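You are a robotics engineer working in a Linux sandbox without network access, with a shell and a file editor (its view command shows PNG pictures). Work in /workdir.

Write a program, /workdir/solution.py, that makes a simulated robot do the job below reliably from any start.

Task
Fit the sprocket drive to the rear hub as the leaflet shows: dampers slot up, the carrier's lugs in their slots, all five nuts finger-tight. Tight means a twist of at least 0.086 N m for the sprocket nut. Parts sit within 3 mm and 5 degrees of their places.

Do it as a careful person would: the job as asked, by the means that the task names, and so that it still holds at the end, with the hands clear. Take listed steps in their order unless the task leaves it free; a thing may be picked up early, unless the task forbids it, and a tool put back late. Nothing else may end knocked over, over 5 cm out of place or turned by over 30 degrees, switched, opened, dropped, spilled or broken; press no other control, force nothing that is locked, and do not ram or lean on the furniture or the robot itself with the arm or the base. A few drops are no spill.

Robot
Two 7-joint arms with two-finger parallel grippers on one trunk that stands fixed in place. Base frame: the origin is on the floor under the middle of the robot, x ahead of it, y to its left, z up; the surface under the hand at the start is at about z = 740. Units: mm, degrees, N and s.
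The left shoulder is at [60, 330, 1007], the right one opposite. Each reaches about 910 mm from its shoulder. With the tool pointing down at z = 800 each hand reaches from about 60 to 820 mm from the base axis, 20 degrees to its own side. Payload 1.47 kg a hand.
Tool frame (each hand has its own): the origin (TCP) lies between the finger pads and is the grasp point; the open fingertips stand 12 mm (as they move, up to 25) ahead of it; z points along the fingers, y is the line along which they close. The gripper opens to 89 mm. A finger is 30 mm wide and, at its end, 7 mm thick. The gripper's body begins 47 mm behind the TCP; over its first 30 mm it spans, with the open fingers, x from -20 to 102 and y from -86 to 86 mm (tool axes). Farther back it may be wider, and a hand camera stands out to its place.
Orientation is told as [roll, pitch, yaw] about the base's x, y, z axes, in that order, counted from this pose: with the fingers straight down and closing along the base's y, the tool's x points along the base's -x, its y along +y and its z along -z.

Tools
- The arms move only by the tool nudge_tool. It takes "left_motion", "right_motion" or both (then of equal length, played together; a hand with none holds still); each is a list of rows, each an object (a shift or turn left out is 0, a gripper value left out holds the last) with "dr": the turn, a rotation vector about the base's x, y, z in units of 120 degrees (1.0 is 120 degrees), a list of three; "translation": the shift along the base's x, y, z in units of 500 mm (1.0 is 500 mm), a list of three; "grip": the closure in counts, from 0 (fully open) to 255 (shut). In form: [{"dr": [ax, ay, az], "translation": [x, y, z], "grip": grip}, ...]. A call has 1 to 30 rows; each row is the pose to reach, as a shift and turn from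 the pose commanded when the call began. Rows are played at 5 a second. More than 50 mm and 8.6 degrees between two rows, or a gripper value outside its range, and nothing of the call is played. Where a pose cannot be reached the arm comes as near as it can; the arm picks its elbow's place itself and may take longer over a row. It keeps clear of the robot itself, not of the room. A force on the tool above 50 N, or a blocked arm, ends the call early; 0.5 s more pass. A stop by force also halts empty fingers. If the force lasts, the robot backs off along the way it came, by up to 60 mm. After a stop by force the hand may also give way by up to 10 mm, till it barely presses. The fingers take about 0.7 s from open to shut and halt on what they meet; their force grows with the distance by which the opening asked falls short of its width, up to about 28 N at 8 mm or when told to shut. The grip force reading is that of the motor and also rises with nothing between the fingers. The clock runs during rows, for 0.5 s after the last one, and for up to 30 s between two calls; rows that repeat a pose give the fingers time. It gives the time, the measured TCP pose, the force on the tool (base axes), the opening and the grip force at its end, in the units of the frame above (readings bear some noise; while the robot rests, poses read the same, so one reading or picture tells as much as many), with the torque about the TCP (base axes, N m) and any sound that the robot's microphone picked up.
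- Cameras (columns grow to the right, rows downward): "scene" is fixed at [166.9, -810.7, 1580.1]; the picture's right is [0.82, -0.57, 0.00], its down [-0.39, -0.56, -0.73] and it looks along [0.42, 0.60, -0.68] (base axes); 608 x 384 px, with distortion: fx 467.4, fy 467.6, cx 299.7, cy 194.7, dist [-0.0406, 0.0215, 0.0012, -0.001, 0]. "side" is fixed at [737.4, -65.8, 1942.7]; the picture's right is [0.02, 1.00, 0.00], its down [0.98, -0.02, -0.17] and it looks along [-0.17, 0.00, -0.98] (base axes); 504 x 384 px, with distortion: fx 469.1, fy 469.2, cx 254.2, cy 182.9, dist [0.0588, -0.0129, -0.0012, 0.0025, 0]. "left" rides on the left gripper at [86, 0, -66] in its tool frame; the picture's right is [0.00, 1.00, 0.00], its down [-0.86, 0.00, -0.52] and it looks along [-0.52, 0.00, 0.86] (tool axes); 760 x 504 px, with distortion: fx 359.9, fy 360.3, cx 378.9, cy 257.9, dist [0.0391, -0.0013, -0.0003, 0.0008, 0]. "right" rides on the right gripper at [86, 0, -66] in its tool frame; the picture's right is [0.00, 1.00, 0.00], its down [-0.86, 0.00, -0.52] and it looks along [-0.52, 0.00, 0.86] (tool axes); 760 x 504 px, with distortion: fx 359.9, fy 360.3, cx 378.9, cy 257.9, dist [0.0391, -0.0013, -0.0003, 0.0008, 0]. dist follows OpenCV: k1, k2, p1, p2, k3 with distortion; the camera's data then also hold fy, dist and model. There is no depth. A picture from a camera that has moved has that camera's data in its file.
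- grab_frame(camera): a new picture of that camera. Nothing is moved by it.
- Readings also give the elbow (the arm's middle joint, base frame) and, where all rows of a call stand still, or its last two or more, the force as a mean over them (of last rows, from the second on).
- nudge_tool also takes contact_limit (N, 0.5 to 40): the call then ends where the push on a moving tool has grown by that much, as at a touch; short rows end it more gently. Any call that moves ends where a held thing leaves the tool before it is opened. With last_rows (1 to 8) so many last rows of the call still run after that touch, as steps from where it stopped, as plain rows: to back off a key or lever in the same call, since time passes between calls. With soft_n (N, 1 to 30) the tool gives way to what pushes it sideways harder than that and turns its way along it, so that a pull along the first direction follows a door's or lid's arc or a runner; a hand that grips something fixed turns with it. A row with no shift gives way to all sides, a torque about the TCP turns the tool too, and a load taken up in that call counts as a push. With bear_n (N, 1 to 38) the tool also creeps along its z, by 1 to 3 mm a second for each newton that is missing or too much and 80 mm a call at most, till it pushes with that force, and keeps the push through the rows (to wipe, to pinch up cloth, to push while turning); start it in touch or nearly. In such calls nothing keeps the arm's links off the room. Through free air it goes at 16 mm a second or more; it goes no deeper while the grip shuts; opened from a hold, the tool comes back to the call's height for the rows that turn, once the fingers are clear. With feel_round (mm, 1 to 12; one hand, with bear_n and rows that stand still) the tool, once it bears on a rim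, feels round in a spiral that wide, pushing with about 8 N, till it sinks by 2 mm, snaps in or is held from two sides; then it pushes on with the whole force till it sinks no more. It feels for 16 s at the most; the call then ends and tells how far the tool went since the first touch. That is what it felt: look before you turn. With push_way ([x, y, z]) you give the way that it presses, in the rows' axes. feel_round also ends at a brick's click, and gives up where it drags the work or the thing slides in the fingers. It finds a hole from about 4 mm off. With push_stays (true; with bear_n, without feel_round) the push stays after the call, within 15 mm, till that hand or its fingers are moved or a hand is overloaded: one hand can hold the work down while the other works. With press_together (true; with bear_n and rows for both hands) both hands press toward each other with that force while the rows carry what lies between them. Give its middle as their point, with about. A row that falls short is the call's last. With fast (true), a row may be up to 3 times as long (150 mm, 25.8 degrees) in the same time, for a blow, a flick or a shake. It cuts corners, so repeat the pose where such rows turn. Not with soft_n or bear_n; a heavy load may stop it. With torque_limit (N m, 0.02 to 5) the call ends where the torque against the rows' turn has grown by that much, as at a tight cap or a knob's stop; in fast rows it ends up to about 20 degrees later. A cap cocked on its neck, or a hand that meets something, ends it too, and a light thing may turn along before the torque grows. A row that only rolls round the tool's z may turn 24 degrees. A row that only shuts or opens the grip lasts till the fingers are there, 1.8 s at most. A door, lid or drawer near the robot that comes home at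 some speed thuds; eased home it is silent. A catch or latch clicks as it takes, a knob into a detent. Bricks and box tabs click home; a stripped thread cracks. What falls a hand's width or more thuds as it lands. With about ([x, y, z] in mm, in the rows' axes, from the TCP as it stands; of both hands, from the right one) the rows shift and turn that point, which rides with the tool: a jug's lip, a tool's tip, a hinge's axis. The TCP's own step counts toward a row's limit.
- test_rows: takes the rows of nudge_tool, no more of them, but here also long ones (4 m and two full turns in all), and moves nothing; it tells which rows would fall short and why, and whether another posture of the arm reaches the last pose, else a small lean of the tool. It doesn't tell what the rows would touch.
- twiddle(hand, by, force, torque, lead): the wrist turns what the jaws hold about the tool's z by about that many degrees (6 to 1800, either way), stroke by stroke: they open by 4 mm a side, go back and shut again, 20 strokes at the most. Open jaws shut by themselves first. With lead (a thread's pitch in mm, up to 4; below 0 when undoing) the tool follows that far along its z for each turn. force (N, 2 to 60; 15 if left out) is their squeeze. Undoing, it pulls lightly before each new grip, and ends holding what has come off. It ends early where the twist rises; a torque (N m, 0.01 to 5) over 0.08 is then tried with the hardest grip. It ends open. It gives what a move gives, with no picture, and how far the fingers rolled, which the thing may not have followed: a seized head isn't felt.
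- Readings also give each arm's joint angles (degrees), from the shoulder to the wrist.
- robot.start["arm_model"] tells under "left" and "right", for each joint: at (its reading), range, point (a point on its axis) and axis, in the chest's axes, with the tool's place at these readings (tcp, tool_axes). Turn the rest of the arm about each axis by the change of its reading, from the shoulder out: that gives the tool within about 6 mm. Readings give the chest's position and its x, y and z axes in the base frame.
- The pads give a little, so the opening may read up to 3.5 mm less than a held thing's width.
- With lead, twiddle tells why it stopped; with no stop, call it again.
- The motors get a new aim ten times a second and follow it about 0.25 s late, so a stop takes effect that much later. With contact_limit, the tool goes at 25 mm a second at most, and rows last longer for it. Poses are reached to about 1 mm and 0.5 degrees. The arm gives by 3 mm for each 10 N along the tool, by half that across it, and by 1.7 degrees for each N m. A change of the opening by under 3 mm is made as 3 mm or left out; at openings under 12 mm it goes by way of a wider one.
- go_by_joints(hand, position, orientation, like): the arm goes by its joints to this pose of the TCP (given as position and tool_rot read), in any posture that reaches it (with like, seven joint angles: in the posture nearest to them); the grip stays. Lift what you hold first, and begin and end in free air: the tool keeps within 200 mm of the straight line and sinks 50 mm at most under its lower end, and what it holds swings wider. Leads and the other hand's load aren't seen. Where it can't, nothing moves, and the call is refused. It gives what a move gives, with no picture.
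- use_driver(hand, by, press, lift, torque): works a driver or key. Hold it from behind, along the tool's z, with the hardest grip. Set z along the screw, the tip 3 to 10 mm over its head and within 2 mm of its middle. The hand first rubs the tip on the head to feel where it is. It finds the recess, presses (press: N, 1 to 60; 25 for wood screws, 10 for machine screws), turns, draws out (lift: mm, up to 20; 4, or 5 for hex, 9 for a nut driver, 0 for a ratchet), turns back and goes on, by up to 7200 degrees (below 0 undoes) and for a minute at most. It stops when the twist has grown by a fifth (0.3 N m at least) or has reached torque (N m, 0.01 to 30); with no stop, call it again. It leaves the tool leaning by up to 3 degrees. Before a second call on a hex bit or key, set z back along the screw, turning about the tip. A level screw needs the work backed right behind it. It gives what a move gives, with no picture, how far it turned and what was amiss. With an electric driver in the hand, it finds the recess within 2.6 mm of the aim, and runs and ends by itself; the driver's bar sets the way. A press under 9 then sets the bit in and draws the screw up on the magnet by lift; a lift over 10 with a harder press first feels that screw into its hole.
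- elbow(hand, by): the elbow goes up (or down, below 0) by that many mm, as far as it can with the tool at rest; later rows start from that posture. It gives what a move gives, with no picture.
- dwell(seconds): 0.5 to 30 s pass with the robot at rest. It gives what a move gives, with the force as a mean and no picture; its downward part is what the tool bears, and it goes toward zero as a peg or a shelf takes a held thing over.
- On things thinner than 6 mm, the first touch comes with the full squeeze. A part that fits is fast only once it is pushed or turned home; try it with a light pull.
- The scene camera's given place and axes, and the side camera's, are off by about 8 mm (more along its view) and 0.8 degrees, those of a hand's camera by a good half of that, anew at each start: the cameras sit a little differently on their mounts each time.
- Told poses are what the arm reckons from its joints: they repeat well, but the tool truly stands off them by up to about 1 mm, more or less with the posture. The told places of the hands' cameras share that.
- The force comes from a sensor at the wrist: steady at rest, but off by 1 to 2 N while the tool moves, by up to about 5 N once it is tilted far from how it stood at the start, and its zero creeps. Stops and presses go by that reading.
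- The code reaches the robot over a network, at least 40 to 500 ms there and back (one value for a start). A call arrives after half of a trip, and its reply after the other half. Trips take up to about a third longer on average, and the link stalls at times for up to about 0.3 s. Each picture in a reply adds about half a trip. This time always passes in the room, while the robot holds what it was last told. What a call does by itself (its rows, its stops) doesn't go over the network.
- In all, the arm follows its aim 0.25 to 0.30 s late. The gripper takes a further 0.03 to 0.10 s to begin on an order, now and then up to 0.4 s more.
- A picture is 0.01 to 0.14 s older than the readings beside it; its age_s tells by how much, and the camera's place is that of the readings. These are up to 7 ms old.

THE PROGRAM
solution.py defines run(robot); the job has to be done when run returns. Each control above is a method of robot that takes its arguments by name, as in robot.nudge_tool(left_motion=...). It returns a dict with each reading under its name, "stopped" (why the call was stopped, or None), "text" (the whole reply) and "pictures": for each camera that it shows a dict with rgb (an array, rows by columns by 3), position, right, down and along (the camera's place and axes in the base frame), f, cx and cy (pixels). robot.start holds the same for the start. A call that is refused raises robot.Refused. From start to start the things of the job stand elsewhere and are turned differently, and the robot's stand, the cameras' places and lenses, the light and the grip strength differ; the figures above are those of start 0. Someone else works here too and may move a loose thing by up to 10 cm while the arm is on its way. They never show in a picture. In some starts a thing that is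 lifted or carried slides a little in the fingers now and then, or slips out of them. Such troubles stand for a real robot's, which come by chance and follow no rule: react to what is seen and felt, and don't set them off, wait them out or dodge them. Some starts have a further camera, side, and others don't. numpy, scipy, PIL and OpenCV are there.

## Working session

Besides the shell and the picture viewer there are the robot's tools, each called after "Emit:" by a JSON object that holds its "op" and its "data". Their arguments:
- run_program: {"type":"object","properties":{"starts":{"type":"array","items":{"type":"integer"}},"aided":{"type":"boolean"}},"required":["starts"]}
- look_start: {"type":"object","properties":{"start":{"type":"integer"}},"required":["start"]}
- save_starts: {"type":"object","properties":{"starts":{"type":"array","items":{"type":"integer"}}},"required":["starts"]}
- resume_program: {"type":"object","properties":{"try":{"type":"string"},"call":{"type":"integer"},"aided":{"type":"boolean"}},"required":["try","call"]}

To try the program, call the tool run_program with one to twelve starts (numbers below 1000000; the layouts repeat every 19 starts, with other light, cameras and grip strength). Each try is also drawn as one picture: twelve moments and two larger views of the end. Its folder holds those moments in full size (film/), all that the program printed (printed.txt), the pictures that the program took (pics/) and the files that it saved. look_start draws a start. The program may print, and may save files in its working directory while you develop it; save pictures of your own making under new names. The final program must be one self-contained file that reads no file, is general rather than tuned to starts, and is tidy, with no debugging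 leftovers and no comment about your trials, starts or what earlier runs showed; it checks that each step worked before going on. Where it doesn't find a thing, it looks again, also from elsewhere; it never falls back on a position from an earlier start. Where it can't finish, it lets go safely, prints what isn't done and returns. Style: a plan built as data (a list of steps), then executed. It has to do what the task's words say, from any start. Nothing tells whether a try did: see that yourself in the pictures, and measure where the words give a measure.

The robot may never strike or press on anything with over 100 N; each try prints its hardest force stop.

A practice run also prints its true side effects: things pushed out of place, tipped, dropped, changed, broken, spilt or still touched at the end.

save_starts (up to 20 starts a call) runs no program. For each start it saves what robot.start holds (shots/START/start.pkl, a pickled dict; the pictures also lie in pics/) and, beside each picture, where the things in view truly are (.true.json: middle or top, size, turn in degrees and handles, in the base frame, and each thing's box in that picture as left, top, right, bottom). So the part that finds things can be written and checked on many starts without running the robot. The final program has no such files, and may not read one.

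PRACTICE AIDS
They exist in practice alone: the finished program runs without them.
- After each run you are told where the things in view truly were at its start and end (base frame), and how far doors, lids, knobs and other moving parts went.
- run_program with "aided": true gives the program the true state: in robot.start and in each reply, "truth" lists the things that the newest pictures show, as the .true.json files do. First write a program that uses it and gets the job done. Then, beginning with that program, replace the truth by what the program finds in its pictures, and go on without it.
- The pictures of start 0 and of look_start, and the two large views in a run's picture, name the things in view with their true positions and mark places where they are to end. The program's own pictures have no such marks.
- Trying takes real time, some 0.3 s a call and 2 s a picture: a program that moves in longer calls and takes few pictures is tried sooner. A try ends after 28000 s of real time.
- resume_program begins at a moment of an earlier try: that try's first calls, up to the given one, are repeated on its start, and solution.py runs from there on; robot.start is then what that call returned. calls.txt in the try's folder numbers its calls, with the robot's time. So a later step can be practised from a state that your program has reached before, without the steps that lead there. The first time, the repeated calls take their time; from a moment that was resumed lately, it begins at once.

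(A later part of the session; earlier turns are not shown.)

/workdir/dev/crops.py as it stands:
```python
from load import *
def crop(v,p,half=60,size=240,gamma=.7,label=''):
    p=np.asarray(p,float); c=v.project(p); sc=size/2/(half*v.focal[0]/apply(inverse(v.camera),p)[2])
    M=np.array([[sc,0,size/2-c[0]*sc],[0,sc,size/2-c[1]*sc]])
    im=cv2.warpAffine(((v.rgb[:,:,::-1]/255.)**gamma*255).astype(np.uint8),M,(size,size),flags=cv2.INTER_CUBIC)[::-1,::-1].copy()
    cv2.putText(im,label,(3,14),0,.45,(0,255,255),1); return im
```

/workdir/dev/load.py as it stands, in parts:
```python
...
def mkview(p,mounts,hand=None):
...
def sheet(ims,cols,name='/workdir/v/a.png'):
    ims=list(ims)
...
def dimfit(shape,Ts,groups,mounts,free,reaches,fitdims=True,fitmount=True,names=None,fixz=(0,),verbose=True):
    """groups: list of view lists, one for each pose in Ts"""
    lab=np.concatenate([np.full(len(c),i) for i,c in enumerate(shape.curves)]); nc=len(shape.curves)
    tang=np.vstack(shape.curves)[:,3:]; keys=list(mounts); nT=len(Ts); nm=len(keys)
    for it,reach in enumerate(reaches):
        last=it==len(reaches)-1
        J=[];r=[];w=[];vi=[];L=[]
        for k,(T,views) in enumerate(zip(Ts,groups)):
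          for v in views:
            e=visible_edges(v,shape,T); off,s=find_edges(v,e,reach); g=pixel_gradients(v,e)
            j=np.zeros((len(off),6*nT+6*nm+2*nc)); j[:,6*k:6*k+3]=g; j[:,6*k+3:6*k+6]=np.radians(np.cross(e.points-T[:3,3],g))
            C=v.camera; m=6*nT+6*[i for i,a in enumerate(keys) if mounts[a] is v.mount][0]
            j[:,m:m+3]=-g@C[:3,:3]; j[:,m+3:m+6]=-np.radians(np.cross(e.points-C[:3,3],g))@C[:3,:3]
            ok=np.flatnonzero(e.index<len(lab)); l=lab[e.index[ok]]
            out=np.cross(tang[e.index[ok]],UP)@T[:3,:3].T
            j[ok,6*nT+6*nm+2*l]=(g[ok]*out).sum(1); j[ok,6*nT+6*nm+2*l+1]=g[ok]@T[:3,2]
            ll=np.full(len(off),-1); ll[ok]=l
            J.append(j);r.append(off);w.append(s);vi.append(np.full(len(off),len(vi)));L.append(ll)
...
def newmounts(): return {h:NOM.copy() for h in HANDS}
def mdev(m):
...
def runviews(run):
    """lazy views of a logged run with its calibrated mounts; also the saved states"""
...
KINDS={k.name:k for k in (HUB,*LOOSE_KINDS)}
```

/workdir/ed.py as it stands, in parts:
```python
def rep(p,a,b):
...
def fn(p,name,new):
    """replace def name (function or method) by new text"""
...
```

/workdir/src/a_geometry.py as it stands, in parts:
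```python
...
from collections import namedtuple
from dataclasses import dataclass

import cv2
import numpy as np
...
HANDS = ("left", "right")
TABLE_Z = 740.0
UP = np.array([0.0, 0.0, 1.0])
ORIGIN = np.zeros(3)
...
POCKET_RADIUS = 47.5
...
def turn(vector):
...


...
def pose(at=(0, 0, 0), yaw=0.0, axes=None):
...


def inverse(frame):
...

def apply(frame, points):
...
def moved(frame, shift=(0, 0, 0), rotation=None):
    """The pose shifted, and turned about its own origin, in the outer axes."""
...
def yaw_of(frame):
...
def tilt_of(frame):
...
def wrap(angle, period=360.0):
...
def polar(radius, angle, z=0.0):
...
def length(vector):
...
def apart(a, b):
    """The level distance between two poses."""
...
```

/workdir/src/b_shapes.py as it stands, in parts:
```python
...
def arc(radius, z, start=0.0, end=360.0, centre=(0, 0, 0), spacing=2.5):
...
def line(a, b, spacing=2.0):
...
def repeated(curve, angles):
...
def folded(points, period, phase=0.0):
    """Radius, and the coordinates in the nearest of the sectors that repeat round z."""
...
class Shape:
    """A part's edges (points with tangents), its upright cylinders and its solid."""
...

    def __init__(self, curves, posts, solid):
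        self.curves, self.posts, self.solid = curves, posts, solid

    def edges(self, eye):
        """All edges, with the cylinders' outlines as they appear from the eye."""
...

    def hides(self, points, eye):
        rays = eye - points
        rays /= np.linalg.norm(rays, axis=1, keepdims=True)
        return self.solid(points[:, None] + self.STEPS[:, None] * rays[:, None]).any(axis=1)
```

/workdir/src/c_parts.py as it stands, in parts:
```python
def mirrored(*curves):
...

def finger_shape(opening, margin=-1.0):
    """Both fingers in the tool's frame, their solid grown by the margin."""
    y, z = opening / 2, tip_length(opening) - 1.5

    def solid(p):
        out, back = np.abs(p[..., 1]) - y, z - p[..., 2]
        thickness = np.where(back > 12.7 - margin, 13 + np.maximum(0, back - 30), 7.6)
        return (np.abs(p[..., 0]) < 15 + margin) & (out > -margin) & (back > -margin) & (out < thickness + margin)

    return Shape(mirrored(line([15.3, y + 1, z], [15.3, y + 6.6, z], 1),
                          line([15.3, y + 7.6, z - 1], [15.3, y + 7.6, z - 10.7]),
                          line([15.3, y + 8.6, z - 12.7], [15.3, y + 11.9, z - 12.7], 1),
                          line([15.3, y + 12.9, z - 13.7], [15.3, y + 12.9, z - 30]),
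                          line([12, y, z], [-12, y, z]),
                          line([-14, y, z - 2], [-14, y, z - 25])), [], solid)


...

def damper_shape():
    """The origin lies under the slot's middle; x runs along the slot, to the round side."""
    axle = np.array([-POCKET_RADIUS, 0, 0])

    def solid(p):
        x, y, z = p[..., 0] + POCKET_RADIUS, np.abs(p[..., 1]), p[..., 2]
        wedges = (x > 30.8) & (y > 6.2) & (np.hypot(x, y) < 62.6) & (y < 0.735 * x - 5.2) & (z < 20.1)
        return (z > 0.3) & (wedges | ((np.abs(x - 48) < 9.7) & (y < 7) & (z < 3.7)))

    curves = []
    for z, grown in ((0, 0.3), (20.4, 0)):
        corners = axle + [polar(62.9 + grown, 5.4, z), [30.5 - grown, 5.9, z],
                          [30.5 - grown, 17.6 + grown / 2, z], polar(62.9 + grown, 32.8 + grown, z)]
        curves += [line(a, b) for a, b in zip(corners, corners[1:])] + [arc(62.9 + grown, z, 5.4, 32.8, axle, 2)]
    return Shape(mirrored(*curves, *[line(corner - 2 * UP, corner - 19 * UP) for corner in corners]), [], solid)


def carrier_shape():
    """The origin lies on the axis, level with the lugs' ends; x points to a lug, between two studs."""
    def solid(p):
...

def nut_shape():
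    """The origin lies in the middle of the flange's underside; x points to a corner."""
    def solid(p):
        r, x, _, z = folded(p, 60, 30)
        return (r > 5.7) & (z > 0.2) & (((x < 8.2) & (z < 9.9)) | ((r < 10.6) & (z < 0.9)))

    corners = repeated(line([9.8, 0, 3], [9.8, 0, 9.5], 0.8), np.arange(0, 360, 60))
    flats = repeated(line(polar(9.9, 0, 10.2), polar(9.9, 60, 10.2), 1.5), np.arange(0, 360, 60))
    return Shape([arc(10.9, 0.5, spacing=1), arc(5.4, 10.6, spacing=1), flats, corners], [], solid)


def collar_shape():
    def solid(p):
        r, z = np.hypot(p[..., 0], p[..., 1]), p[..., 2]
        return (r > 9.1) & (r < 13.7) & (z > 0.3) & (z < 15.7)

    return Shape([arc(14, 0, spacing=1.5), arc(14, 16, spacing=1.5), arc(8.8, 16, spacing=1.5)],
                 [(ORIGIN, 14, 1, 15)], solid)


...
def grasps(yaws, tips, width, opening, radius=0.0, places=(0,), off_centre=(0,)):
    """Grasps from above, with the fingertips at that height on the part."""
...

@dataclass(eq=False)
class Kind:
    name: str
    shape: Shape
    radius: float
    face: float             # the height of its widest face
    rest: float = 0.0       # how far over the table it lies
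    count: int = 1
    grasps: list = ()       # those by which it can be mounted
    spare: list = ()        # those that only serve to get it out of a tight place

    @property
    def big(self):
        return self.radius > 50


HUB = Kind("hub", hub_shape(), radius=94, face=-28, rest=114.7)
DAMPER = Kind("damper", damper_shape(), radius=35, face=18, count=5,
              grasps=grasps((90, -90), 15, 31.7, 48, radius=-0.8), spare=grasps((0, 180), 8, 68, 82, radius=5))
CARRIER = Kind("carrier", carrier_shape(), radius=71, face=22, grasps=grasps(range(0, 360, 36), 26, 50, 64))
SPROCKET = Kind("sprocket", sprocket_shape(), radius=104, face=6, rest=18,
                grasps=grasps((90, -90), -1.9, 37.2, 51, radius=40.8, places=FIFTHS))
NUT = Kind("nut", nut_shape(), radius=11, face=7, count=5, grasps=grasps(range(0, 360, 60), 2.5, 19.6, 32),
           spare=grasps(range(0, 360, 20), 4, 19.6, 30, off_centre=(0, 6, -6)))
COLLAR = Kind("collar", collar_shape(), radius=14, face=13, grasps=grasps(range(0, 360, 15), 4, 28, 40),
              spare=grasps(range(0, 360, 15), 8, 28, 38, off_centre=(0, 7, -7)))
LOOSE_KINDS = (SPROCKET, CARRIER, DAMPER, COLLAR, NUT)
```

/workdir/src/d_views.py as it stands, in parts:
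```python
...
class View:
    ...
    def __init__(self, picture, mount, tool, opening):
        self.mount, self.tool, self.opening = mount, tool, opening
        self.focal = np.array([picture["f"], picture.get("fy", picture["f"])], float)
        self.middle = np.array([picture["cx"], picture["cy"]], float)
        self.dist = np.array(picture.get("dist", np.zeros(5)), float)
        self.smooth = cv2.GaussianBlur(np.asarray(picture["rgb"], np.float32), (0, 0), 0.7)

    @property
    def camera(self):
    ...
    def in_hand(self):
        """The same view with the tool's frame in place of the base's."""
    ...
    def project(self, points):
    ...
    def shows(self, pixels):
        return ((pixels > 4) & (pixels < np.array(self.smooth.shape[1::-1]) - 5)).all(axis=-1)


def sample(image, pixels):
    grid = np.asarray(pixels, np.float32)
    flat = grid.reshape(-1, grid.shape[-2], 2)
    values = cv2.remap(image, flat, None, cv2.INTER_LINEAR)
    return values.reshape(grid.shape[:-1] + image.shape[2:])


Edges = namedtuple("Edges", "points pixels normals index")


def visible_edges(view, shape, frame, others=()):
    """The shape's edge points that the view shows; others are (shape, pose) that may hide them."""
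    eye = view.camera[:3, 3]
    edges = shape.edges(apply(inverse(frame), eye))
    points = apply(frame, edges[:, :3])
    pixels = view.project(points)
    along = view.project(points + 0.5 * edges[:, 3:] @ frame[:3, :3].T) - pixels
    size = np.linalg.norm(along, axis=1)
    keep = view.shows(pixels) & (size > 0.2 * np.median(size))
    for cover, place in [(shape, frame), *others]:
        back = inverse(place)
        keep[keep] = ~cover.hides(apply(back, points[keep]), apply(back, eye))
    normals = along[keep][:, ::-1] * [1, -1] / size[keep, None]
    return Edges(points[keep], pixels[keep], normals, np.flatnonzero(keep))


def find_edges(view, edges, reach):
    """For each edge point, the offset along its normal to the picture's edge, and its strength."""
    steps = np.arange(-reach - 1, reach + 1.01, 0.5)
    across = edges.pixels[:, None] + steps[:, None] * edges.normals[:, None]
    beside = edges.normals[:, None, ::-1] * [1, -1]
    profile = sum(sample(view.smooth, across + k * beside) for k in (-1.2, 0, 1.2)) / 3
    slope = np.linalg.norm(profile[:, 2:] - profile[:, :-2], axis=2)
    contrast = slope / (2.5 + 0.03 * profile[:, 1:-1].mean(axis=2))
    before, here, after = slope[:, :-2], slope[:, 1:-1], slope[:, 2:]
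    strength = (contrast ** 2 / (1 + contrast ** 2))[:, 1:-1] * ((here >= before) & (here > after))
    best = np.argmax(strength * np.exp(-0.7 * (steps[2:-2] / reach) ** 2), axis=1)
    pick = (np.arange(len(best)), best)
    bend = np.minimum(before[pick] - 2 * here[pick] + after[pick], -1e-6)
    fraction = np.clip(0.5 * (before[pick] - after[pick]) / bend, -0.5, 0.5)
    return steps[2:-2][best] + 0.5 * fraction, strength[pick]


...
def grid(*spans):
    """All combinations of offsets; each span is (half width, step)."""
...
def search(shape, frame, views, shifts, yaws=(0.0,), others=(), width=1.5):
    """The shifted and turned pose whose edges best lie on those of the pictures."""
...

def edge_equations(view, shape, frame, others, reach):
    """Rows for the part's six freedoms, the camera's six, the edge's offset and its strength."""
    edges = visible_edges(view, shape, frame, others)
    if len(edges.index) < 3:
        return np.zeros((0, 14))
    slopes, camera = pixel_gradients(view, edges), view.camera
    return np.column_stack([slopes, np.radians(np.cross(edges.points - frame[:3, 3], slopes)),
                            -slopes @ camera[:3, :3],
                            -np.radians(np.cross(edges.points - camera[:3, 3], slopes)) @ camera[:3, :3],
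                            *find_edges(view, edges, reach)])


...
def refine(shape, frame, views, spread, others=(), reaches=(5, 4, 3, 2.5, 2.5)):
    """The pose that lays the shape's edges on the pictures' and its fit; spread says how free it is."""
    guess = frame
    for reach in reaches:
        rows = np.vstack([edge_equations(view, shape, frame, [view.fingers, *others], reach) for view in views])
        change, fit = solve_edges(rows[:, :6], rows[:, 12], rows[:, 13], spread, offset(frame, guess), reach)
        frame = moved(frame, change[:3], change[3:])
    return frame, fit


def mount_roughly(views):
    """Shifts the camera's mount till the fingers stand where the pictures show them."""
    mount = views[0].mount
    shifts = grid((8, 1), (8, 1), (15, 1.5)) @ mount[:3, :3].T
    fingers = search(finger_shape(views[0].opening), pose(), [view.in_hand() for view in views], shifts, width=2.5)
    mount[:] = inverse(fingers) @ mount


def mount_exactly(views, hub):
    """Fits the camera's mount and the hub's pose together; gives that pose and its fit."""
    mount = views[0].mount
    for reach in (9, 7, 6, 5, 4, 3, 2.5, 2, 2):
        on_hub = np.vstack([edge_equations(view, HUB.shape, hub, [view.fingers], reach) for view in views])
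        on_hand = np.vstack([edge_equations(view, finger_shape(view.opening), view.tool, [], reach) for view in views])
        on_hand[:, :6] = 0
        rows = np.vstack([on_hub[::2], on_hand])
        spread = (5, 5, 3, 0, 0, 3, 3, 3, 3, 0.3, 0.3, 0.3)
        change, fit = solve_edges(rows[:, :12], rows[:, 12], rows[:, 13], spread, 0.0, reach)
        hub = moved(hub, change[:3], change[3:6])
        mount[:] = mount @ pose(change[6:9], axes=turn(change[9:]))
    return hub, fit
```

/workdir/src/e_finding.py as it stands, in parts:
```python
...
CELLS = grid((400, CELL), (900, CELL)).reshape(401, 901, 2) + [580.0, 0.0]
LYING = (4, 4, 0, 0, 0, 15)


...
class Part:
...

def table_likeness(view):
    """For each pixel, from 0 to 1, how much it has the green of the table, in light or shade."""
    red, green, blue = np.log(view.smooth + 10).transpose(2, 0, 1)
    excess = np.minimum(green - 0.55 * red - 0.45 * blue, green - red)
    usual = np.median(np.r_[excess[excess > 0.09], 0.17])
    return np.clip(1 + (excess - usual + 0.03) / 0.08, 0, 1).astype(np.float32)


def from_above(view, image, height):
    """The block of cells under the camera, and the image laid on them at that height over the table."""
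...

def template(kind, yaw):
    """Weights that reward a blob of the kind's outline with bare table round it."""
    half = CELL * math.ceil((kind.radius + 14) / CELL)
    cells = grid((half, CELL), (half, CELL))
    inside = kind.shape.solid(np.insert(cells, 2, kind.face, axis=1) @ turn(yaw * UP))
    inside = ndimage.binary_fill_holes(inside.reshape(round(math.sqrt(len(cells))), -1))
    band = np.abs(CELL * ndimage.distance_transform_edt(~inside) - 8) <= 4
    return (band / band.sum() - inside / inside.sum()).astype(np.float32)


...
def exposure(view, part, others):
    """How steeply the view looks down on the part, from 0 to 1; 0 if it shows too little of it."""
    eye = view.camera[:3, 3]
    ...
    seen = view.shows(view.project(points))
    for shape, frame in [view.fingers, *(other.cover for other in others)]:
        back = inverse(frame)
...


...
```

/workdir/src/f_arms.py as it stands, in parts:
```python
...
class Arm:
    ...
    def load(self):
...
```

View /workdir/v/a.png

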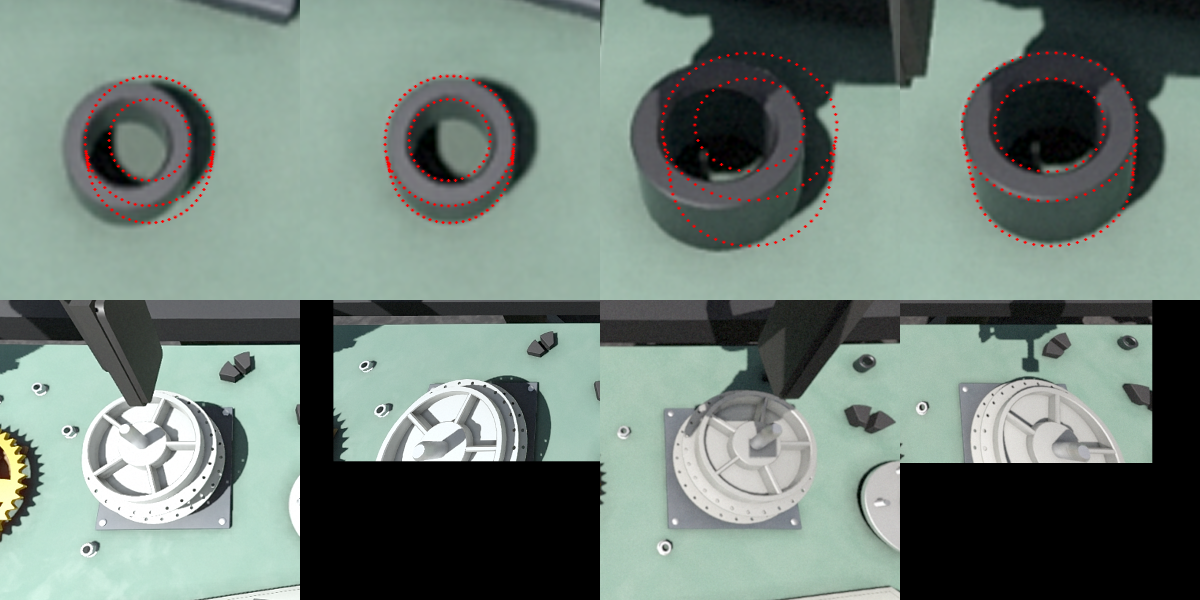

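```bash
cd /workdir/dev; export OMP_NUM_THREADS=1; cp -r ../src ../src_018
cat > a.py <<'EOF'
from crops import *
for s,i in ((52,38),(52,41),(47,4),(47,10),(46,3),(46,9),(49,2),(53,3),(54,3),(54,9),(40,2),(42,9)):
    get,S,P=runviews(f'018_start{s}'); v=get(i)
    g=np.linalg.norm(cv2.Sobel(v.smooth,-1,1,0)/8,axis=2); I=v.smooth.mean(2)
    print(s,i,[round(float(np.percentile(g[(I>=a)&(I<b)],35)),2) if ((I>=a)&(I<b)).sum()>3000 else None for a,b in ((0,20),(20,40),(40,70),(70,110),(110,150),(150,200),(200,256))], round(float(np.median(g)),2))
for s in (20,28,30,33):
    get,S,P=runviews(f'017_start{s}')
    print({(t['name'][-6:],tuple(t['centre']),t['yaw'],t['tilt']) for i in range(-12,0) for t in P[i]['truth'] if t['tilt']})
EOF
python3 a.py
```

```text
52 38 [0.51, 0.51, 0.46, 6.2, 0.49, 0.58, None] 0.7
52 41 [0.53, 0.5, 0.57, 2.06, 0.51, 1.92, 0.52] 0.77
47 4 [0.57, 0.54, 0.53, 0.96, 5.75, 0.58, 0.57] 0.88
47 10 [0.82, 0.82, 0.95, 2.58, 1.7, 0.86, 0.92] 1.34
46 3 [0.69, 0.68, 3.2, 2.53, 0.61, 0.56, None] 1.0
46 9 [0.81, 0.88, 3.17, 1.21, 0.72, 0.74, 0.76] 1.1
49 2 [None, 0.45, 1.08, 0.5, 1.76, 0.53, 0.43] 0.86
53 3 [0.61, 0.56, 3.25, 2.84, 0.6, 0.51, None] 0.96
54 3 [0.71, 0.77, 4.31, 3.67, 0.72, 0.77, 0.89] 1.17
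54 9 [0.38, 0.56, 3.06, 1.75, 0.37, 0.36, None] 0.65
40 2 [0.71, 1.12, 1.07, 3.58, 0.69, 0.88, 0.68] 1.25
42 9 [1.07, 1.06, 2.31, 1.17, 1.03, None, None] 1.62
{('damper', (762.0, 651.0, 751.0), -142.0, 180), ('collar', (341.0, 545.0, 754.0), 29.0, 90), ('damper', (506.0, 517.0, 751.0), -171.0, 180)}
{('damper', (147.0, 84.0, 38.0), -89.0, 106), ('damper', (572.0, 381.0, 751.0), 10.0, 180), ('damper', (146.0, 86.0, 39.0), -88.0, 106), ('damper', (147.0, 84.0, 39.0), -89.0, 106), ('damper', (147.0, 85.0, 39.0), -89.0, 106), ('damper', (145.0, 88.0, 39.0), -88.0, 106), ('damper', (146.0, 87.0, 38.0), -88.0, 106), ('damper', (145.0, 88.0, 38.0), -88.0, 106), ('damper', (146.0, 87.0, 39.0), -88.0, 106), ('damper', (272.0, 382.0, 756.0), -101.0, 90)}
set()
{('damper', (395.0, 338.0, 756.0), 54.0, 90), ('damper', (480.0, 608.0, 751.0), 111.0, 180)}
```

```bash
cd /workdir; export OMP_NUM_THREADS=1; cat > e.py <<'EOF'
from ed import *
rep('a_geometry.py','from dataclasses import dataclass\n','from dataclasses import dataclass\nfrom functools import cached_property\n')
rep('d_views.py','''(0, 0), 0.7)
''','''(0, 0), 0.7)
        self.grain = float(np.median(np.linalg.norm(cv2.Sobel(self.smooth, -1, 1, 0), axis=2))) / 8
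''')
rep('d_views.py','''- 5)).all(axis=-1)
''','''- 5)).all(axis=-1)

    def clarity(self, slope, brightness):
        """From 0 to 1, how far an edge of that slope stands out from the picture's grain."""
        contrast = slope / (2.2 * self.grain + 0.03 * brightness)
        return contrast ** 2 / (1 + contrast ** 2)

    @cached_property
    def edge_maps(self):
        """For each of eight directions of the normal, how near each pixel lies to a clear edge."""
        right, down = (cv2.Sobel(self.smooth, -1, *order) / 8 for order in ((1, 0), (0, 1)))
        normals = polar(1.0, 22.5 * np.arange(8))[:, :2].tolist()
        slopes = [np.sqrt(cv2.transform((x * right + y * down) ** 2, np.ones((1, 3)))) for x, y in normals]
        brightness, maps = self.smooth.mean(axis=2), []
        for k, (x, y) in enumerate(normals):
            across = cv2.line(np.zeros((3, 3), np.uint8), (1 - round(x), 1 - round(y)), (1 + round(x), 1 + round(y)), 1)
            crest = (slopes[k] >= cv2.dilate(slopes[k], across)) & (slopes[k] > 2 * slopes[k - 4])
            strength = crest * self.clarity(slopes[k], brightness)
            spread = [share * cv2.dilate(strength, cv2.getStructuringElement(cv2.MORPH_ELLIPSE, (size, size)))
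                      for size, share in ((1, 255), (3, 220), (5, 130), (7, 50))]
            maps.append(np.pad(np.max(spread, axis=0)[1:-1, 1:-1].astype(np.uint8), 1))
        return np.array(maps)
''')
fn('d_views.py','find_edges','''
def find_edges(view, edges, reach):
    """For each edge point, the offset along its normal to the picture's edge, and its strength."""
    steps = np.arange(-reach - 1, reach + 1.01, 0.5)
    across = edges.pixels[:, None] + steps[:, None] * edges.normals[:, None]
    beside = edges.normals[:, None, ::-1] * [1, -1]
    profile = sum(sample(view.smooth, across + k * beside) for k in (-1.2, 0, 1.2)) / 3
    slope = np.linalg.norm(profile[:, 2:] - profile[:, :-2], axis=2)
    before, here, after = slope[:, :-2], slope[:, 1:-1], slope[:, 2:]
    strength = view.clarity(here, profile[:, 2:-2].mean(axis=2)) * ((here >= before) & (here > after))
    best = np.argmax(strength * np.exp(-0.7 * (steps[2:-2] / reach) ** 2), axis=1)
    pick = (np.arange(len(best)), best)
    bend = np.minimum(before[pick] - 2 * here[pick] + after[pick], -1e-6)
    fraction = np.clip(0.5 * (before[pick] - after[pick]) / bend, -0.5, 0.5)
    return steps[2:-2][best] + 0.5 * fraction, strength[pick]
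''')
fn('d_views.py','search','''
def match(shape, frame, views, shifts, others):
    """For each shift of the pose, roughly how well the shape's edges lie on those of the pictures."""
    total, count = np.zeros(len(shifts)), 20
    for view in views:
        edges = visible_edges(view, shape, frame, [*view.screens(shape), *others])
        slopes = view.project(edges.points + np.eye(3)[:, None]) - edges.pixels
        columns, rows = (np.clip(edges.pixels[:, k] + 0.5 + shifts @ slopes[..., k], 0, size - 1).astype(int)
                         for k, size in enumerate(view.smooth.shape[1::-1]))
        direction = np.round(np.degrees(np.arctan2(edges.normals[:, 1], edges.normals[:, 0])) / 22.5).astype(int) % 8
        total += view.edge_maps[direction, rows, columns].sum(axis=1)
        count += len(direction)
    return total / count
''')
rep('d_views.py','''    @property
    def fingers(self):
        return finger_shape(self.opening, margin=2.0), self.tool
''','''    def screens(self, shape):
        """What of the hand itself may hide the shape."""
        return [] if shape is finger_shape(self.opening) else [(finger_shape(self.opening, 2.0), self.tool)]
''')
rep('d_views.py','[view.fingers, *others], reach)','others, reach)')
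rep('d_views.py','hub, [view.fingers], reach)','hub, [], reach)')
rep('d_views.py','[*view.screens(shape), *others])','others)')
rep('d_views.py','in [(shape, frame), *others]:','in [(shape, frame), *view.screens(shape), *others]:')
rep('d_views.py','''def mount_roughly(views):''','''def locate(shape, guesses, views, shifts, spread, others=(), tries=5):
    """The best fitting pose, and its fit, that is near one of the guesses shifted by one of the shifts."""
    scores, fits = np.array([match(shape, guess, views, shifts, others) for guess in guesses]), []
    while len(fits) < tries and scores.max() >= 0:
        i, j = np.unravel_index(scores.argmax(), scores.shape)
        fits.append(refine(shape, moved(guesses[i], shifts[j]), views, spread, others))
        alike = [np.sum(guess[:3, :3] * guesses[i][:3, :3]) > 2.9 for guess in guesses]
        scores[np.ix_(alike, np.linalg.norm(shifts - shifts[j], axis=1) < 3.5)] = -1
    return max(fits, key=lambda result: result[1])


def mount_roughly(views):''')
rep('d_views.py','''    fingers = search(finger_shape(views[0].opening), pose(), [view.in_hand() for view in views], shifts, width=2.5)
''','''    fingers, _ = locate(finger_shape(views[0].opening), [pose()], [view.in_hand() for view in views], shifts,
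                        (3, 3, 3, 0, 0, 0))
''')
rep('c_parts.py','def finger_shape','@lru_cache\ndef finger_shape')
rep('a_geometry.py','import cached_property','import cached_property, lru_cache')
rep('e_finding.py','[view.fingers, *(other','[*view.screens(part.kind.shape), *(other')
fn('c_parts.py','damper_shape','''
def damper_shape():
    """The origin lies under the slot's middle; x runs along the slot, to the round side."""
    axle = np.array([-POCKET_RADIUS, 0, 0])

    def solid(p):
        x, y, z = p[..., 0] + POCKET_RADIUS, np.abs(p[..., 1]), p[..., 2]
        wedges = (x > 30.8) & (y > 6.2) & (x * x + y * y < 62.6 ** 2) & (y < 0.735 * x - 5.2) & (z < 20.1)
        return (z > 0.3) & (wedges | ((np.abs(x - 48) < 9.7) & (y < 7) & (z < 3.7)))

    curves = [line([x, 0, z], [x, 5, z], 0.7) for x in (-9.5, 10.5) for z in (0, 4)]     # the web under the slot
    curves += [line([-17, 5.9, 0], [-9.5, 5.9, 0]), line([10.5, 5.9, 0], [15.1, 5.9, 0]),
               line([-17, 5.9, 20.4], [15.1, 5.9, 20.4])]
    for z, grown in ((0, 0.3), (20.4, 0)):
        corners = axle + [polar(62.9 + grown, 5.4, z), [30.5 - grown, 5.9, z],
                          [30.5 - grown, 17.6 + grown / 2, z], polar(62.9 + grown, 32.8 + grown, z)]
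        curves += [line(*corners[1:3]), line(*corners[2:]), arc(62.9 + grown, z, 5.4, 32.8, axle, 2)]
    return Shape(mirrored(*curves, *[line(corner - 2 * UP, corner - 19 * UP) for corner in corners]), [], solid)
''')
fn('c_parts.py','nut_shape','''
def nut_shape():
    """The origin lies in the middle of the flange's underside; x points to a flat."""
    def solid(p):
        r, x, _, z = folded(p, 60)
        return (r > 5.7) & (z > 0.2) & (((x < 8.2) & (z < 9.9)) | ((r < 10.6) & (z < 0.9)))

    corners = repeated(line([9.8, 0, 3], [9.8, 0, 9.5], 0.8), np.arange(30, 360, 60))
    flats = repeated(line(polar(9.9, 0, 10.2), polar(9.9, 60, 10.2), 1.5), np.arange(30, 360, 60))
    return Shape([arc(10.9, 0.5, spacing=1), *(arc(5.4, z, spacing=1) for z in (0, 10.6)), flats, corners], [], solid)
''')
rep('c_parts.py','''[arc(14, 0, spacing=1.5), arc(14, 16, spacing=1.5), arc(8.8, 16, spacing=1.5)],
                 [(ORIGIN, 14, 1, 15)], solid)''','''[arc(r, z, spacing=1.5) for r in (14, 8.8) for z in (0, 16)], [(ORIGIN, 14, 1, 15)], solid)''')
rep('c_parts.py','grasps(range(0, 360, 60), 2.5','grasps(range(30, 360, 60), 2.5')
rep('c_parts.py','grasps(range(0, 360, 20), 4, 19.6','grasps(range(10, 360, 20), 4, 19.6')
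EOF
python3 e.py; cd dev; cat > t17.py <<'EOF'
# mount_roughly + hub finding on all logged runs
from load import *
import time
for d in sorted(glob.glob('../runs/01[478]_start*')):
    run=os.path.basename(d); get,S,P=runviews(run); M=newmounts(); V=[mkview(p,M) for p in P[:12]]; t=time.time(); o=[]
    for h,a in zip(HANDS,S[max(S)]['arms']):
        mount_roughly([v for v in V if v.hand==h][1:5]); o.append((mdev(M[h])-mdev(a['mount']))[:3].round(1))
    print(run,*o,round(time.time()-t,1),{v.opening for v in V})
EOF
python3 t17.py
```

```text
014_start1 [-0.6 -1.1  0.6] [ 1.2 -0.3  0.1] 0.8 {88.9}
014_start12 [ 0.2  0.1 -0. ] [-0.3  0.7 -0.3] 0.6 {88.8}
014_start2 [ 0.3  0.2 -0.3] [-0.  1.  0.] 0.6 {88.9}
014_start3 [-0.2 -0.1 -0. ] [ 0.7  0.5 -0.2] 0.7 {88.7}
014_start5 [ 0.9  1.1 -0.4] [-0.1  0.2 -0. ] 0.6 {88.8}
014_start7 [ 0.3  0.5 -0.2] [ 0.5  0.3 -0.1] 0.6 {88.8}
017_start20 [-0.1  0.1 -0.1] [ 0.   1.2 -0.5] 0.6 {88.8}
017_start28 [ 0.6  0.2 -0. ] [ 0.3 -0.  -0. ] 0.6 {88.7}
017_start30 [ 0.8  0.7 -0.5] [-0.1  1.1 -0.4] 0.6 {88.8}
017_start33 [ 0.7  0.5 -0.1] [-1.1  0.4 -0.4] 0.6 {88.9}
018_start38 [ 0.   0.9 -0.7] [-0.7  0.6 -0.1] 0.7 {88.9}
018_start40 [-0.1  0.7 -0.3] [ 0.1  0.  -0.1] 0.6 {88.8}
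018_start42 [ 0.6 -1.1  0.5] [ 1.2 -0.  -0.1] 0.7 {88.8}
018_start44 [-0.1 -0.3  0.1] [ 0.7  0.3 -0.6] 0.7 {88.7}
018_start46 [ 0.4  0.7 -0.2] [-0.2  0.6 -0.2] 0.7 {89.0}
018_start47 [ 0.3  1.4 -0.4] [-0.2  0.4 -0.3] 0.7 {88.8}
018_start48 [ 0.3  0.4 -0.2] [ 0.1 -0.1 -0.5] 0.7 {88.7}
018_start49 [-0.5  0.8 -0.3] [ 0.1  0.  -0. ] 0.6 {88.8}
018_start51 [-0.1 -0.1  0. ] [ 0.7 -1.3  0.7] 0.7 {88.8}
018_start52 [ 0.3 -0.1  0.1] [-0.9 -0.   0.2] 0.7 {88.7}
018_start53 [ 0.1 -0.7  0.2] [ 0.6  0.3 -0.2] 0.6 {88.9}
018_start54 [ 0.2  0.1 -0.1] [ 0.1 -0.  -0.1] 0.6 {88.8}
```

```bash
cd /workdir; export OMP_NUM_THREADS=1; cat > e.py <<'EOF'
from ed import *
fn('c_parts.py','Kind','''
@dataclass(eq=False)
class Kind:
    name: str
    shape: Shape
    radius: float
    face: float             # the height of its widest face
    period: float = 72.0    # the turn after which it looks the same
    rest: float = 0.0       # how far over the table it lies
    count: int = 1
    tilts: tuple = (0,)     # the turns about its y in which it can come to rest
    grasps: list = ()       # those by which it can be mounted
    spare: list = ()        # those that only serve to get it out of a tight place

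    @property
    def big(self):
        return self.radius > 50

    def tipped(self, tilt):
        """Its pose when it stands over the origin, turned about its y."""
        frame = pose(axes=turn([0, tilt, 0]))
        x, _, z = apply(frame, self.shape.points).T
        return moved(frame, [-x.mean(), 0, -z.min()]) if tilt else frame
''')
rep('b_shapes.py','''curves, posts, solid

''','''curves, posts, solid
        self.points = np.vstack([ORIGIN, np.vstack(curves)[::2, :3]])

''')
rep('c_parts.py','face=18, count=5,','face=18, period=360, count=5, tilts=(0, -90, 90, 180),')
rep('c_parts.py','face=7, count=5, grasps','face=7, period=60, count=5, tilts=(0, 105, 180),\n           grasps')
rep('c_parts.py','face=13, grasps','face=13, period=1, tilts=(0, 90),\n              grasps')
rep('e_finding.py','LYING = (4, 4, 0, 0, 0, 15)\n','''LYING, ASKEW = (4, 4, 0, 0, 0, 15), (4, 4, 6, 15, 15, 15)
Clue = namedtuple("Clue", "score spot rests")       # a place to look, and poses there that may have any yaw
''')
fn('e_finding.py','lowest','''
    @property
    def outline(self):
        return apply(self.frame, self.kind.shape.points)
''')
fn('e_finding.py','blobs','''
def blobs(view, kind, dropped=False):
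    """Clues to parts of this kind: places where the view shows something of its size on the table."""
    block, likeness = from_above(view, view.table_likeness, kind.rest + kind.face)
    yaws = range(0, 180, 15) if kind is DAMPER else [0]
    best = np.max([cv2.filter2D(likeness, -1, template(kind, yaw)) for yaw in yaws], axis=0)
    peaks = (best == ndimage.maximum_filter(best, round(kind.radius))) & (best > (0.3 if kind.big else 0.45))
    rests = [kind.tipped(tilt) for tilt in kind.tilts] if dropped else [pose()]
    rests += [pose(-kind.rest * UP)] if dropped and kind.rest else []
    return [Clue(best[i, j], pose([*CELLS[block][i, j], TABLE_Z + kind.rest]), rests) for i, j in np.argwhere(peaks)]
''')
fn('e_finding.py','table_likeness','')
rep('e_finding.py','def template(','@lru_cache\ndef template(')
rep('d_views.py','''        return np.array(maps)
''','''        return np.array(maps)

    @cached_property
    def table_likeness(self):
        """For each pixel, from 0 to 1, how much it has the green of the table, in light or shade."""
        red, green, blue = np.log(self.smooth + 10).transpose(2, 0, 1)
        excess = np.minimum(green - 0.55 * red - 0.45 * blue, green - red)
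        usual = np.median(np.r_[excess[excess > 0.09], 0.17])
        return np.clip(1 + (excess - usual + 0.03) / 0.08, 0, 1).astype(np.float32)
''')
fn('e_finding.py','examine','''
def examine(kind, clue, views, others):
    """The part that best fits near the clue, in the views that show that place best."""
    ranked = sorted(((exposure(view, Part(kind, clue.spot), others), i) for i, view in enumerate(views)), reverse=True)
    views, covers = [views[i] for steepness, i in ranked[:3] if steepness > 0], [other.cover for other in others]
    guesses = [clue.spot @ pose(yaw=yaw) @ rest for rest in clue.rests
               for yaw in np.arange(0, kind.period if abs(rest[2, 2]) > 0.999 else 360, min(15, 300 / kind.radius))]
    span = (24, 2) if kind.big else (15, 1.5)
    return Part(kind, *locate(kind.shape, guesses, views, grid(span, span, (0, 1)), LYING, covers))
''')
EOF
python3 e.py; cd dev; cat > t18.py <<'EOF'
# dump candidates of first and last survey of each run
from load import *
import time,sys
out=[]
runs=sorted(glob.glob('../runs/01[478]_start*'))[int(sys.argv[1])::2]
for d in runs:
    run=os.path.basename(d); get,S,P=runviews(run)
    sets=[(range(12),False)]+([(range(len(P)-12,len(P)),True)] if run[:3]=='017' or run[-2:] in('46','49','52') else [])
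    for idx,dropped in sets:
        V=[get(i) for i in idx]; t=time.time()
        th=list({(t['name'],tuple(t['centre'])):t for v in V for t in v.truth}.values())
        hub=S[1]['bench']['mounted'][0][1]; others=[]; th.append(dict(name='hub',centre=hub[:3,3],tilt=0,yaw=18))
        for K in (HUB,*LOOSE_KINDS):
            C=sorted([c for v in V for c in sorted(blobs(v,K,dropped and K is not HUB),key=lambda c:-c.score)[:15] if exposure(v,Part(K,c.spot),others)],key=lambda c:-c.score)
            tried=[]; new=[]; T=[t for t in th if t['name'].endswith(K.name) and t['centre'][2]>700]; hit=set()
            for c in C:
                if len(tried)>=K.count+(2 if K.big else 7): break
                if all(apart(c.spot,e)>.4*K.radius for e in tried) and all(apart(c.spot,o.frame)>o.kind.radius*.6 for o in others):
                    tried.append(c.spot); p=examine(K,c,V,others)
                    m=[j for j,t in enumerate(T) if length(np.array(t['centre'][:2])-p.outline[:,:2].mean(0))<12]
                    dup=bool(m) and m[0] in hit
                    if m and not dup: hit.add(m[0]); new.append(p)
                    out.append(dict(run=run,dropped=dropped,kind=K.name,rank=len(tried),score=float(c.score),fit=p.fit,frame=p.frame,true=T[m[0]] if m else None,dup=dup))
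            for j,t_ in enumerate(T):
                if j not in hit: print('  MISS',run,t_['name'],t_['centre'],t_['tilt'])
            others+=new
        print(run,dropped,round(time.time()-t),end='; ',flush=True)
pickle.dump(out,open(f'/tmp/c{sys.argv[1]}.pkl','wb'))
EOF
cat > t19.py <<'EOF'
from load import *
O=sum((pickle.load(open(f'/tmp/c{i}.pkl','rb')) for i in (0,1)),[])
for K in KINDS.values():
    A=[o for o in O if o['kind']==K.name and not o['dup']]; T=[o for o in A if o['true']]; F=[o for o in A if not o['true']]
    f=lambda o:f"{o['run'][9:]}{'d'*o['dropped']}:{o['score']:.2f}/{o['fit']:.2f}"
    print(K.name,len(T),'maxrank',max(o['rank'] for o in T),'minscore',round(min(o['score'] for o in T),2),'med',np.median([o['fit'] for o in T]).round(2),'low',*map(f,sorted(T,key=lambda o:o['fit'])[:4]),'| false',*[f(o)+str(o['frame'][:2,3].round()) for o in sorted(F,key=lambda o:-o['fit'])[:4]])
    for o in T:
        P=Part(K,o['frame']).outline; c=(P.min(0)+P.max(0))/2 if o['true']['tilt'] else o['frame'][:3,3]; e=length(c[:2]-o['true']['centre'][:2]); dy=wrap(yaw_of(o['frame'])-o['true']['yaw']+30*(K is NUT),K.period)
        if o['true']['tilt'] or tilt_of(o['frame'])>5 or e>2.8 or abs(dy)>(31 if K is NUT else 3): print('    ',f(o),'err',round(e,1),'yaw',round(dy),'tilt',round(tilt_of(o['frame'])),o['true']['tilt'],o['frame'][2,0].round(1))
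EOF
(timeout 560 python3 t18.py 0 > /tmp/o0 2>&1 & timeout 560 python3 t18.py 1 > /tmp/o1 2>&1; wait); cat /tmp/o0 /tmp/o1; python3 t19.py
```

```text
  MISS 014_start1 hub [499.77080444 100.18030463 854.71415564] 0
014_start1 False 33;   MISS 014_start2 hub [500.28630203 149.85411474 855.2668494 ] 0
014_start2 False 34;   MISS 014_start5 hub [500.11967504 -50.2135837  854.9088353 ] 0
  MISS 014_start5 sprocket nut [429.0, -251.0, 746.0] 0
014_start5 False 36;   MISS 017_start20 hub [499.79054485 100.02117832 854.50105762] 0
  MISS 017_start20 axle collar [345.0, 542.0, 748.0] 0
017_start20 False 31;   MISS 017_start20 hub [499.79054485 100.02117832 854.50105762] 0
  MISS 017_start20 axle collar [341.0, 545.0, 754.0] 90
017_start20 True 52;   MISS 017_start30 hub [500.62441999 149.40632509 854.66716103] 0
017_start30 False 30;   MISS 017_start30 hub [500.62441999 149.40632509 854.66716103] 0
017_start30 True 34; 018_start38 False 32;   MISS 018_start42 hub [450.26177209  -0.09229511 854.69508016] 0
018_start42 False 31;   MISS 018_start46 hub [449.32958161 200.14160551 855.63856351] 0
018_start46 False 31;   MISS 018_start46 hub [449.32958161 200.14160551 855.63856351] 0
  MISS 018_start46 rubber damper [478.0, 238.0, 844.0] 0
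  MISS 018_start46 rubber damper [378.0, 269.0, 768.0] 73
  MISS 018_start46 rubber damper [451.0, 152.0, 844.0] 1
  MISS 018_start46 rubber damper [405.0, 184.0, 844.0] 0
018_start46 True 49; 018_start48 False 35;   MISS 018_start51 hub [449.42380431  50.20615803 855.05997006] 0
  MISS 018_start51 axle collar [255.0, -69.0, 748.0] 0
018_start51 False 32;   MISS 018_start53 hub [449.42100046  49.72899489 854.59209436] 0
018_start53 False 32;   MISS 014_start12 hub [450.30064993  99.70145595 854.32939772] 0
014_start12 False 34; 014_start3 False 35;   MISS 014_start7 hub [550.02518792 199.93589581 854.64582122] 0
  MISS 014_start7 axle collar [371.0, 669.0, 748.0] 0
014_start7 False 31;   MISS 017_start28 hub [449.44611027   0.33572828 854.40285941] 0
017_start28 False 30; 017_start28 True 59;   MISS 017_start33 hub [500.27500712 199.84053142 855.33642028] 0
017_start33 False 31; 017_start33 True 62; 018_start40 False 35;   MISS 018_start44 hub [450.32209769  99.87210315 854.60343246] 0
  MISS 018_start44 axle collar [473.0, 407.0, 748.0] 0
018_start44 False 32;   MISS 018_start47 hub [449.53079785  -0.13220699 854.25866951] 0
018_start47 False 31;   MISS 018_start49 hub [500.05105279 149.71962109 854.41900801] 0
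018_start49 False 33;   MISS 018_start49 rubber damper [528.0, 189.0, 844.0] 0
  MISS 018_start49 rubber damper [472.0, 188.0, 844.0] 0
  MISS 018_start49 rubber damper [455.0, 135.0, 844.0] 0
  MISS 018_start49 rubber damper [501.0, 102.0, 844.0] 0
018_start49 True 54;   MISS 018_start52 hub [499.62184863 200.86388818 854.30895579] 0
018_start52 False 36;   MISS 018_start52 hub [499.62184863 200.86388818 854.30895579] 0
  MISS 018_start52 rubber damper [528.0, 239.0, 844.0] 0
  MISS 018_start52 rubber damper [455.0, 186.0, 844.0] 0
  MISS 018_start52 rubber damper [472.0, 239.0, 844.0] 0
  MISS 018_start52 rubber damper [501.0, 152.0, 844.0] 0
018_start52 True 48; Traceback (most recent call last):
  File "/workdir/dev/t19.py", line 2, in <module>
    O=sum((pickle.load(open(f'/tmp/c{i}.pkl','rb')) for i in (0,1)),[])
  File "/workdir/dev/t19.py", line 2, in <genexpr>
    O=sum((pickle.load(open(f'/tmp/c{i}.pkl','rb')) for i in (0,1)),[])
                       ~~~~^^^^^^^^^^^^^^^^^^^^^^^
FileNotFoundError: [Errno 2] No such file or directory: '/tmp/c1.pkl'
```

```bash
cd /workdir/dev; export OMP_NUM_THREADS=1; sed -i 's/K.count+(2 if K.big else 7)/(8 if K is HUB else 3 if K.big else 14 if K is not DAMPER else 9)/; s/t\[.centre.\]\[2\]>700\]/700<t["centre"][2]<(900 if K is HUB else 800)]/; s/print(run,dropped,round(time.time()-t),end=.; .,flush=True)/print(round(time.time()-t),end=" ",flush=True)/' t18.py; cat > a.py <<'EOF'
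from load import *
import cProfile,pstats
get,S,P=runviews('018_start44'); V=[get(i) for i in range(12)]
def f():
    for K in LOOSE_KINDS:
        C=sorted([c for v in V for c in blobs(v,K) if exposure(v,Part(K,c.spot),[])],key=lambda c:-c.score); print(K.name,len(C))
        for c in C[:3]: examine(K,c,V,[Part(HUB,pose([450,100,855])),Part(SPROCKET,pose([498,-212,758])),Part(CARRIER,pose([438,269,740]))]*(not K.big))
cProfile.run('f()','/tmp/p'); pstats.Stats('/tmp/p').sort_stats('cumtime').print_stats(16)
EOF
python3 a.py | cut -c1-110 | grep -v "^$" | tail -24
```

```text
damper 42
collar 113
nut 131
Thu Dec 31 18:32:48 2026    /tmp/p
         1849687 function calls (1849679 primitive calls) in 15.665 seconds
   Ordered by: cumulative time
   List reduced from 306 to 16 due to restriction <16>
   ncalls  tottime  percall  cumtime  percall filename:lineno(function)
        1    0.000    0.000   15.669   15.669 {built-in method builtins.exec}
        1    0.000    0.000   15.669   15.669 <string>:1(<module>)
        1    0.003    0.003   15.669   15.669 /workdir/dev/a.py:4(f)
       15    0.001    0.000   11.361    0.757 <string>:599(examine)
       15    0.011    0.001   11.284    0.752 <string>:487(locate)
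     1935    0.270    0.000    6.570    0.003 <string>:396(visible_edges)
       75    0.011    0.000    5.681    0.076 <string>:477(refine)
      270    1.080    0.004    5.581    0.021 <string>:440(match)
     1125    0.052    0.000    5.320    0.005 <string>:454(edge_equations)
     8176    1.461    0.000    4.908    0.001 <string>:157(hides)
       60    1.254    0.021    4.161    0.069 <string>:576(blobs)
     4719    1.896    0.000    2.311    0.000 <string>:129(folded)
      192    1.625    0.008    1.625    0.008 {filter2D}
     6553    0.770    0.000    1.312    0.000 <string>:342(project)
     1594    0.195    0.000    1.191    0.001 <string>:224(solid)
     1657    0.075    0.000    1.101    0.001 <string>:237(solid)
```

```bash
cd /workdir; export OMP_NUM_THREADS=1; cat > e.py <<'EOF'
from ed import *
fn('b_shapes.py','hides','''
    def hides(self, points, eye):
        """Which of the points lie behind the solid."""
        rays = eye - points
        rays /= np.linalg.norm(rays, axis=1, keepdims=True)
        nearest = -np.sum(points * rays, axis=1)
        chord = self.extent ** 2 - np.sum(points ** 2, axis=1) + nearest ** 2
        hidden = chord > 0
        if hidden.any():
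            steps = np.maximum(0, nearest[hidden] - np.sqrt(chord[hidden]))[:, None] + self.STEPS
            hidden[hidden] = self.solid(points[hidden, None] + steps[..., None] * rays[hidden, None]).any(axis=1)
        return hidden
''')
rep('b_shapes.py','''[::2, :3]])
''','''[::2, :3]])
        self.extent = np.linalg.norm(self.points, axis=1).max() + 20
''')
EOF
python3 e.py; cd dev; cat > a.py <<'EOF'
from load import *
get,S,P=runviews('018_start44'); ims=[]
for i in (1,9):
    v=get(i); u=grid((376,8),(248,8))+[380,252]; d=np.c_[(u-v.middle)/v.focal,np.ones(len(u))]; pts=apply(v.camera,d*400); px=v.project(pts)
    sh,T=v.screens(None)[0]; h=sh.hides(apply(inverse(T),pts),v.mount[:3,3]); im=v.rgb[:,:,::-1].copy()
    for q in px[h]: cv2.circle(im,(int(q[0]),int(q[1])),1,(0,0,255),-1)
    ims.append(cv2.resize(im,None,fx=.7,fy=.7,interpolation=cv2.INTER_AREA))
sheet(ims,2)
EOF
python3 a.py; (python3 t18.py 0 > /tmp/o0 2>&1 & python3 t18.py 1 > /tmp/o1 2>&1; wait); cat /tmp/o0 /tmp/o1; python3 t19.py
```

```text
30 33   MISS 014_start5 sprocket nut [429.0, -251.0, 746.0] 0
36 31   MISS 017_start20 hub [499.79054485 100.02117832 854.50105762] 0
36 30 38 30 31 29   MISS 018_start46 rubber damper [378.0, 269.0, 768.0] 73
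37 29 32 29 30 30   MISS 014_start7 axle collar [371.0, 669.0, 748.0] 0
31 30 39 30 42 30 31 30 32 33 35 40 26 hub 28 maxrank 8 minscore 0.45 med 0.76 low 7:0.57/0.67 47:0.51/0.69 54:0.50/0.70 51:0.52/0.70 | false 28d:0.38/0.41[ 726. -125.] 33d:0.35/0.38[768. 222.] 28d:0.39/0.37[710. 150.] 33:0.37/0.36[792. -23.]
sprocket 28 maxrank 1 minscore 0.57 med 0.94 low 54:0.71/0.81 42:0.57/0.88 33d:0.71/0.89 20d:0.59/0.89 | false 30d:0.77/0.97[ 534. -139.] 30d:0.36/0.38[804. -53.] 28d:0.36/0.37[742. 146.] 46:0.45/0.36[720.  42.]
carrier 28 maxrank 1 minscore 0.83 med 0.87 low 53:0.99/0.77 49:0.99/0.77 52d:0.98/0.79 7:0.98/0.79 | false 30d:0.95/0.90[522. 364.] 30:0.38/0.47[751. -50.] 20:0.38/0.46[732.   2.] 7:0.38/0.45[825. 110.]
damper 127 maxrank 5 minscore 0.65 med 0.81 low 48:0.82/0.49 48:0.72/0.53 46:0.74/0.59 54:0.88/0.60 | false 30d:0.71/0.83[443. 646.] 30d:0.87/0.81[414. 547.] 30d:0.69/0.79[409. 681.] 30d:0.70/0.74[417. 386.]
     20d:0.78/0.78 err 1.8 yaw 0 tilt 180 180 0.0
     20d:0.76/0.66 err 3.6 yaw 0 tilt 180 180 0.0
     28d:0.88/0.76 err 2.5 yaw 0 tilt 180 180 -0.0
     28d:0.79/0.83 err 1.0 yaw -87 tilt 90 90 -1.0
     33d:0.86/0.83 err 2.6 yaw 0 tilt 180 180 0.0
     33d:0.68/0.82 err 0.7 yaw 23 tilt 90 90 -1.0
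     49d:0.86/0.71 err 0.4 yaw 179 tilt 90 90 1.0
collar 27 maxrank 13 minscore 0.55 med 0.86 low 54:0.55/0.71 52:0.94/0.72 52d:0.94/0.73 3:0.81/0.73 | false 30d:0.86/0.81[624. 261.] 33d:0.52/0.75[706. 297.] 20d:0.52/0.70[710. -57.] 49d:0.52/0.69[431. 250.]
     20d:0.73/0.86 err 0.2 yaw 0 tilt 90 90 -1.0
nut 139 maxrank 8 minscore 0.74 med 0.8 low 42:0.87/0.64 33:0.92/0.68 47:0.94/0.71 33d:0.91/0.71 | false 30d:0.84/0.85[ 483. -332.] 30d:0.89/0.84[333. 113.] 30d:0.88/0.84[333. 113.] 30d:0.79/0.84[422. -31.]
     33d:0.89/0.71 err 4.0 yaw -11 tilt 0 0 -0.0
```

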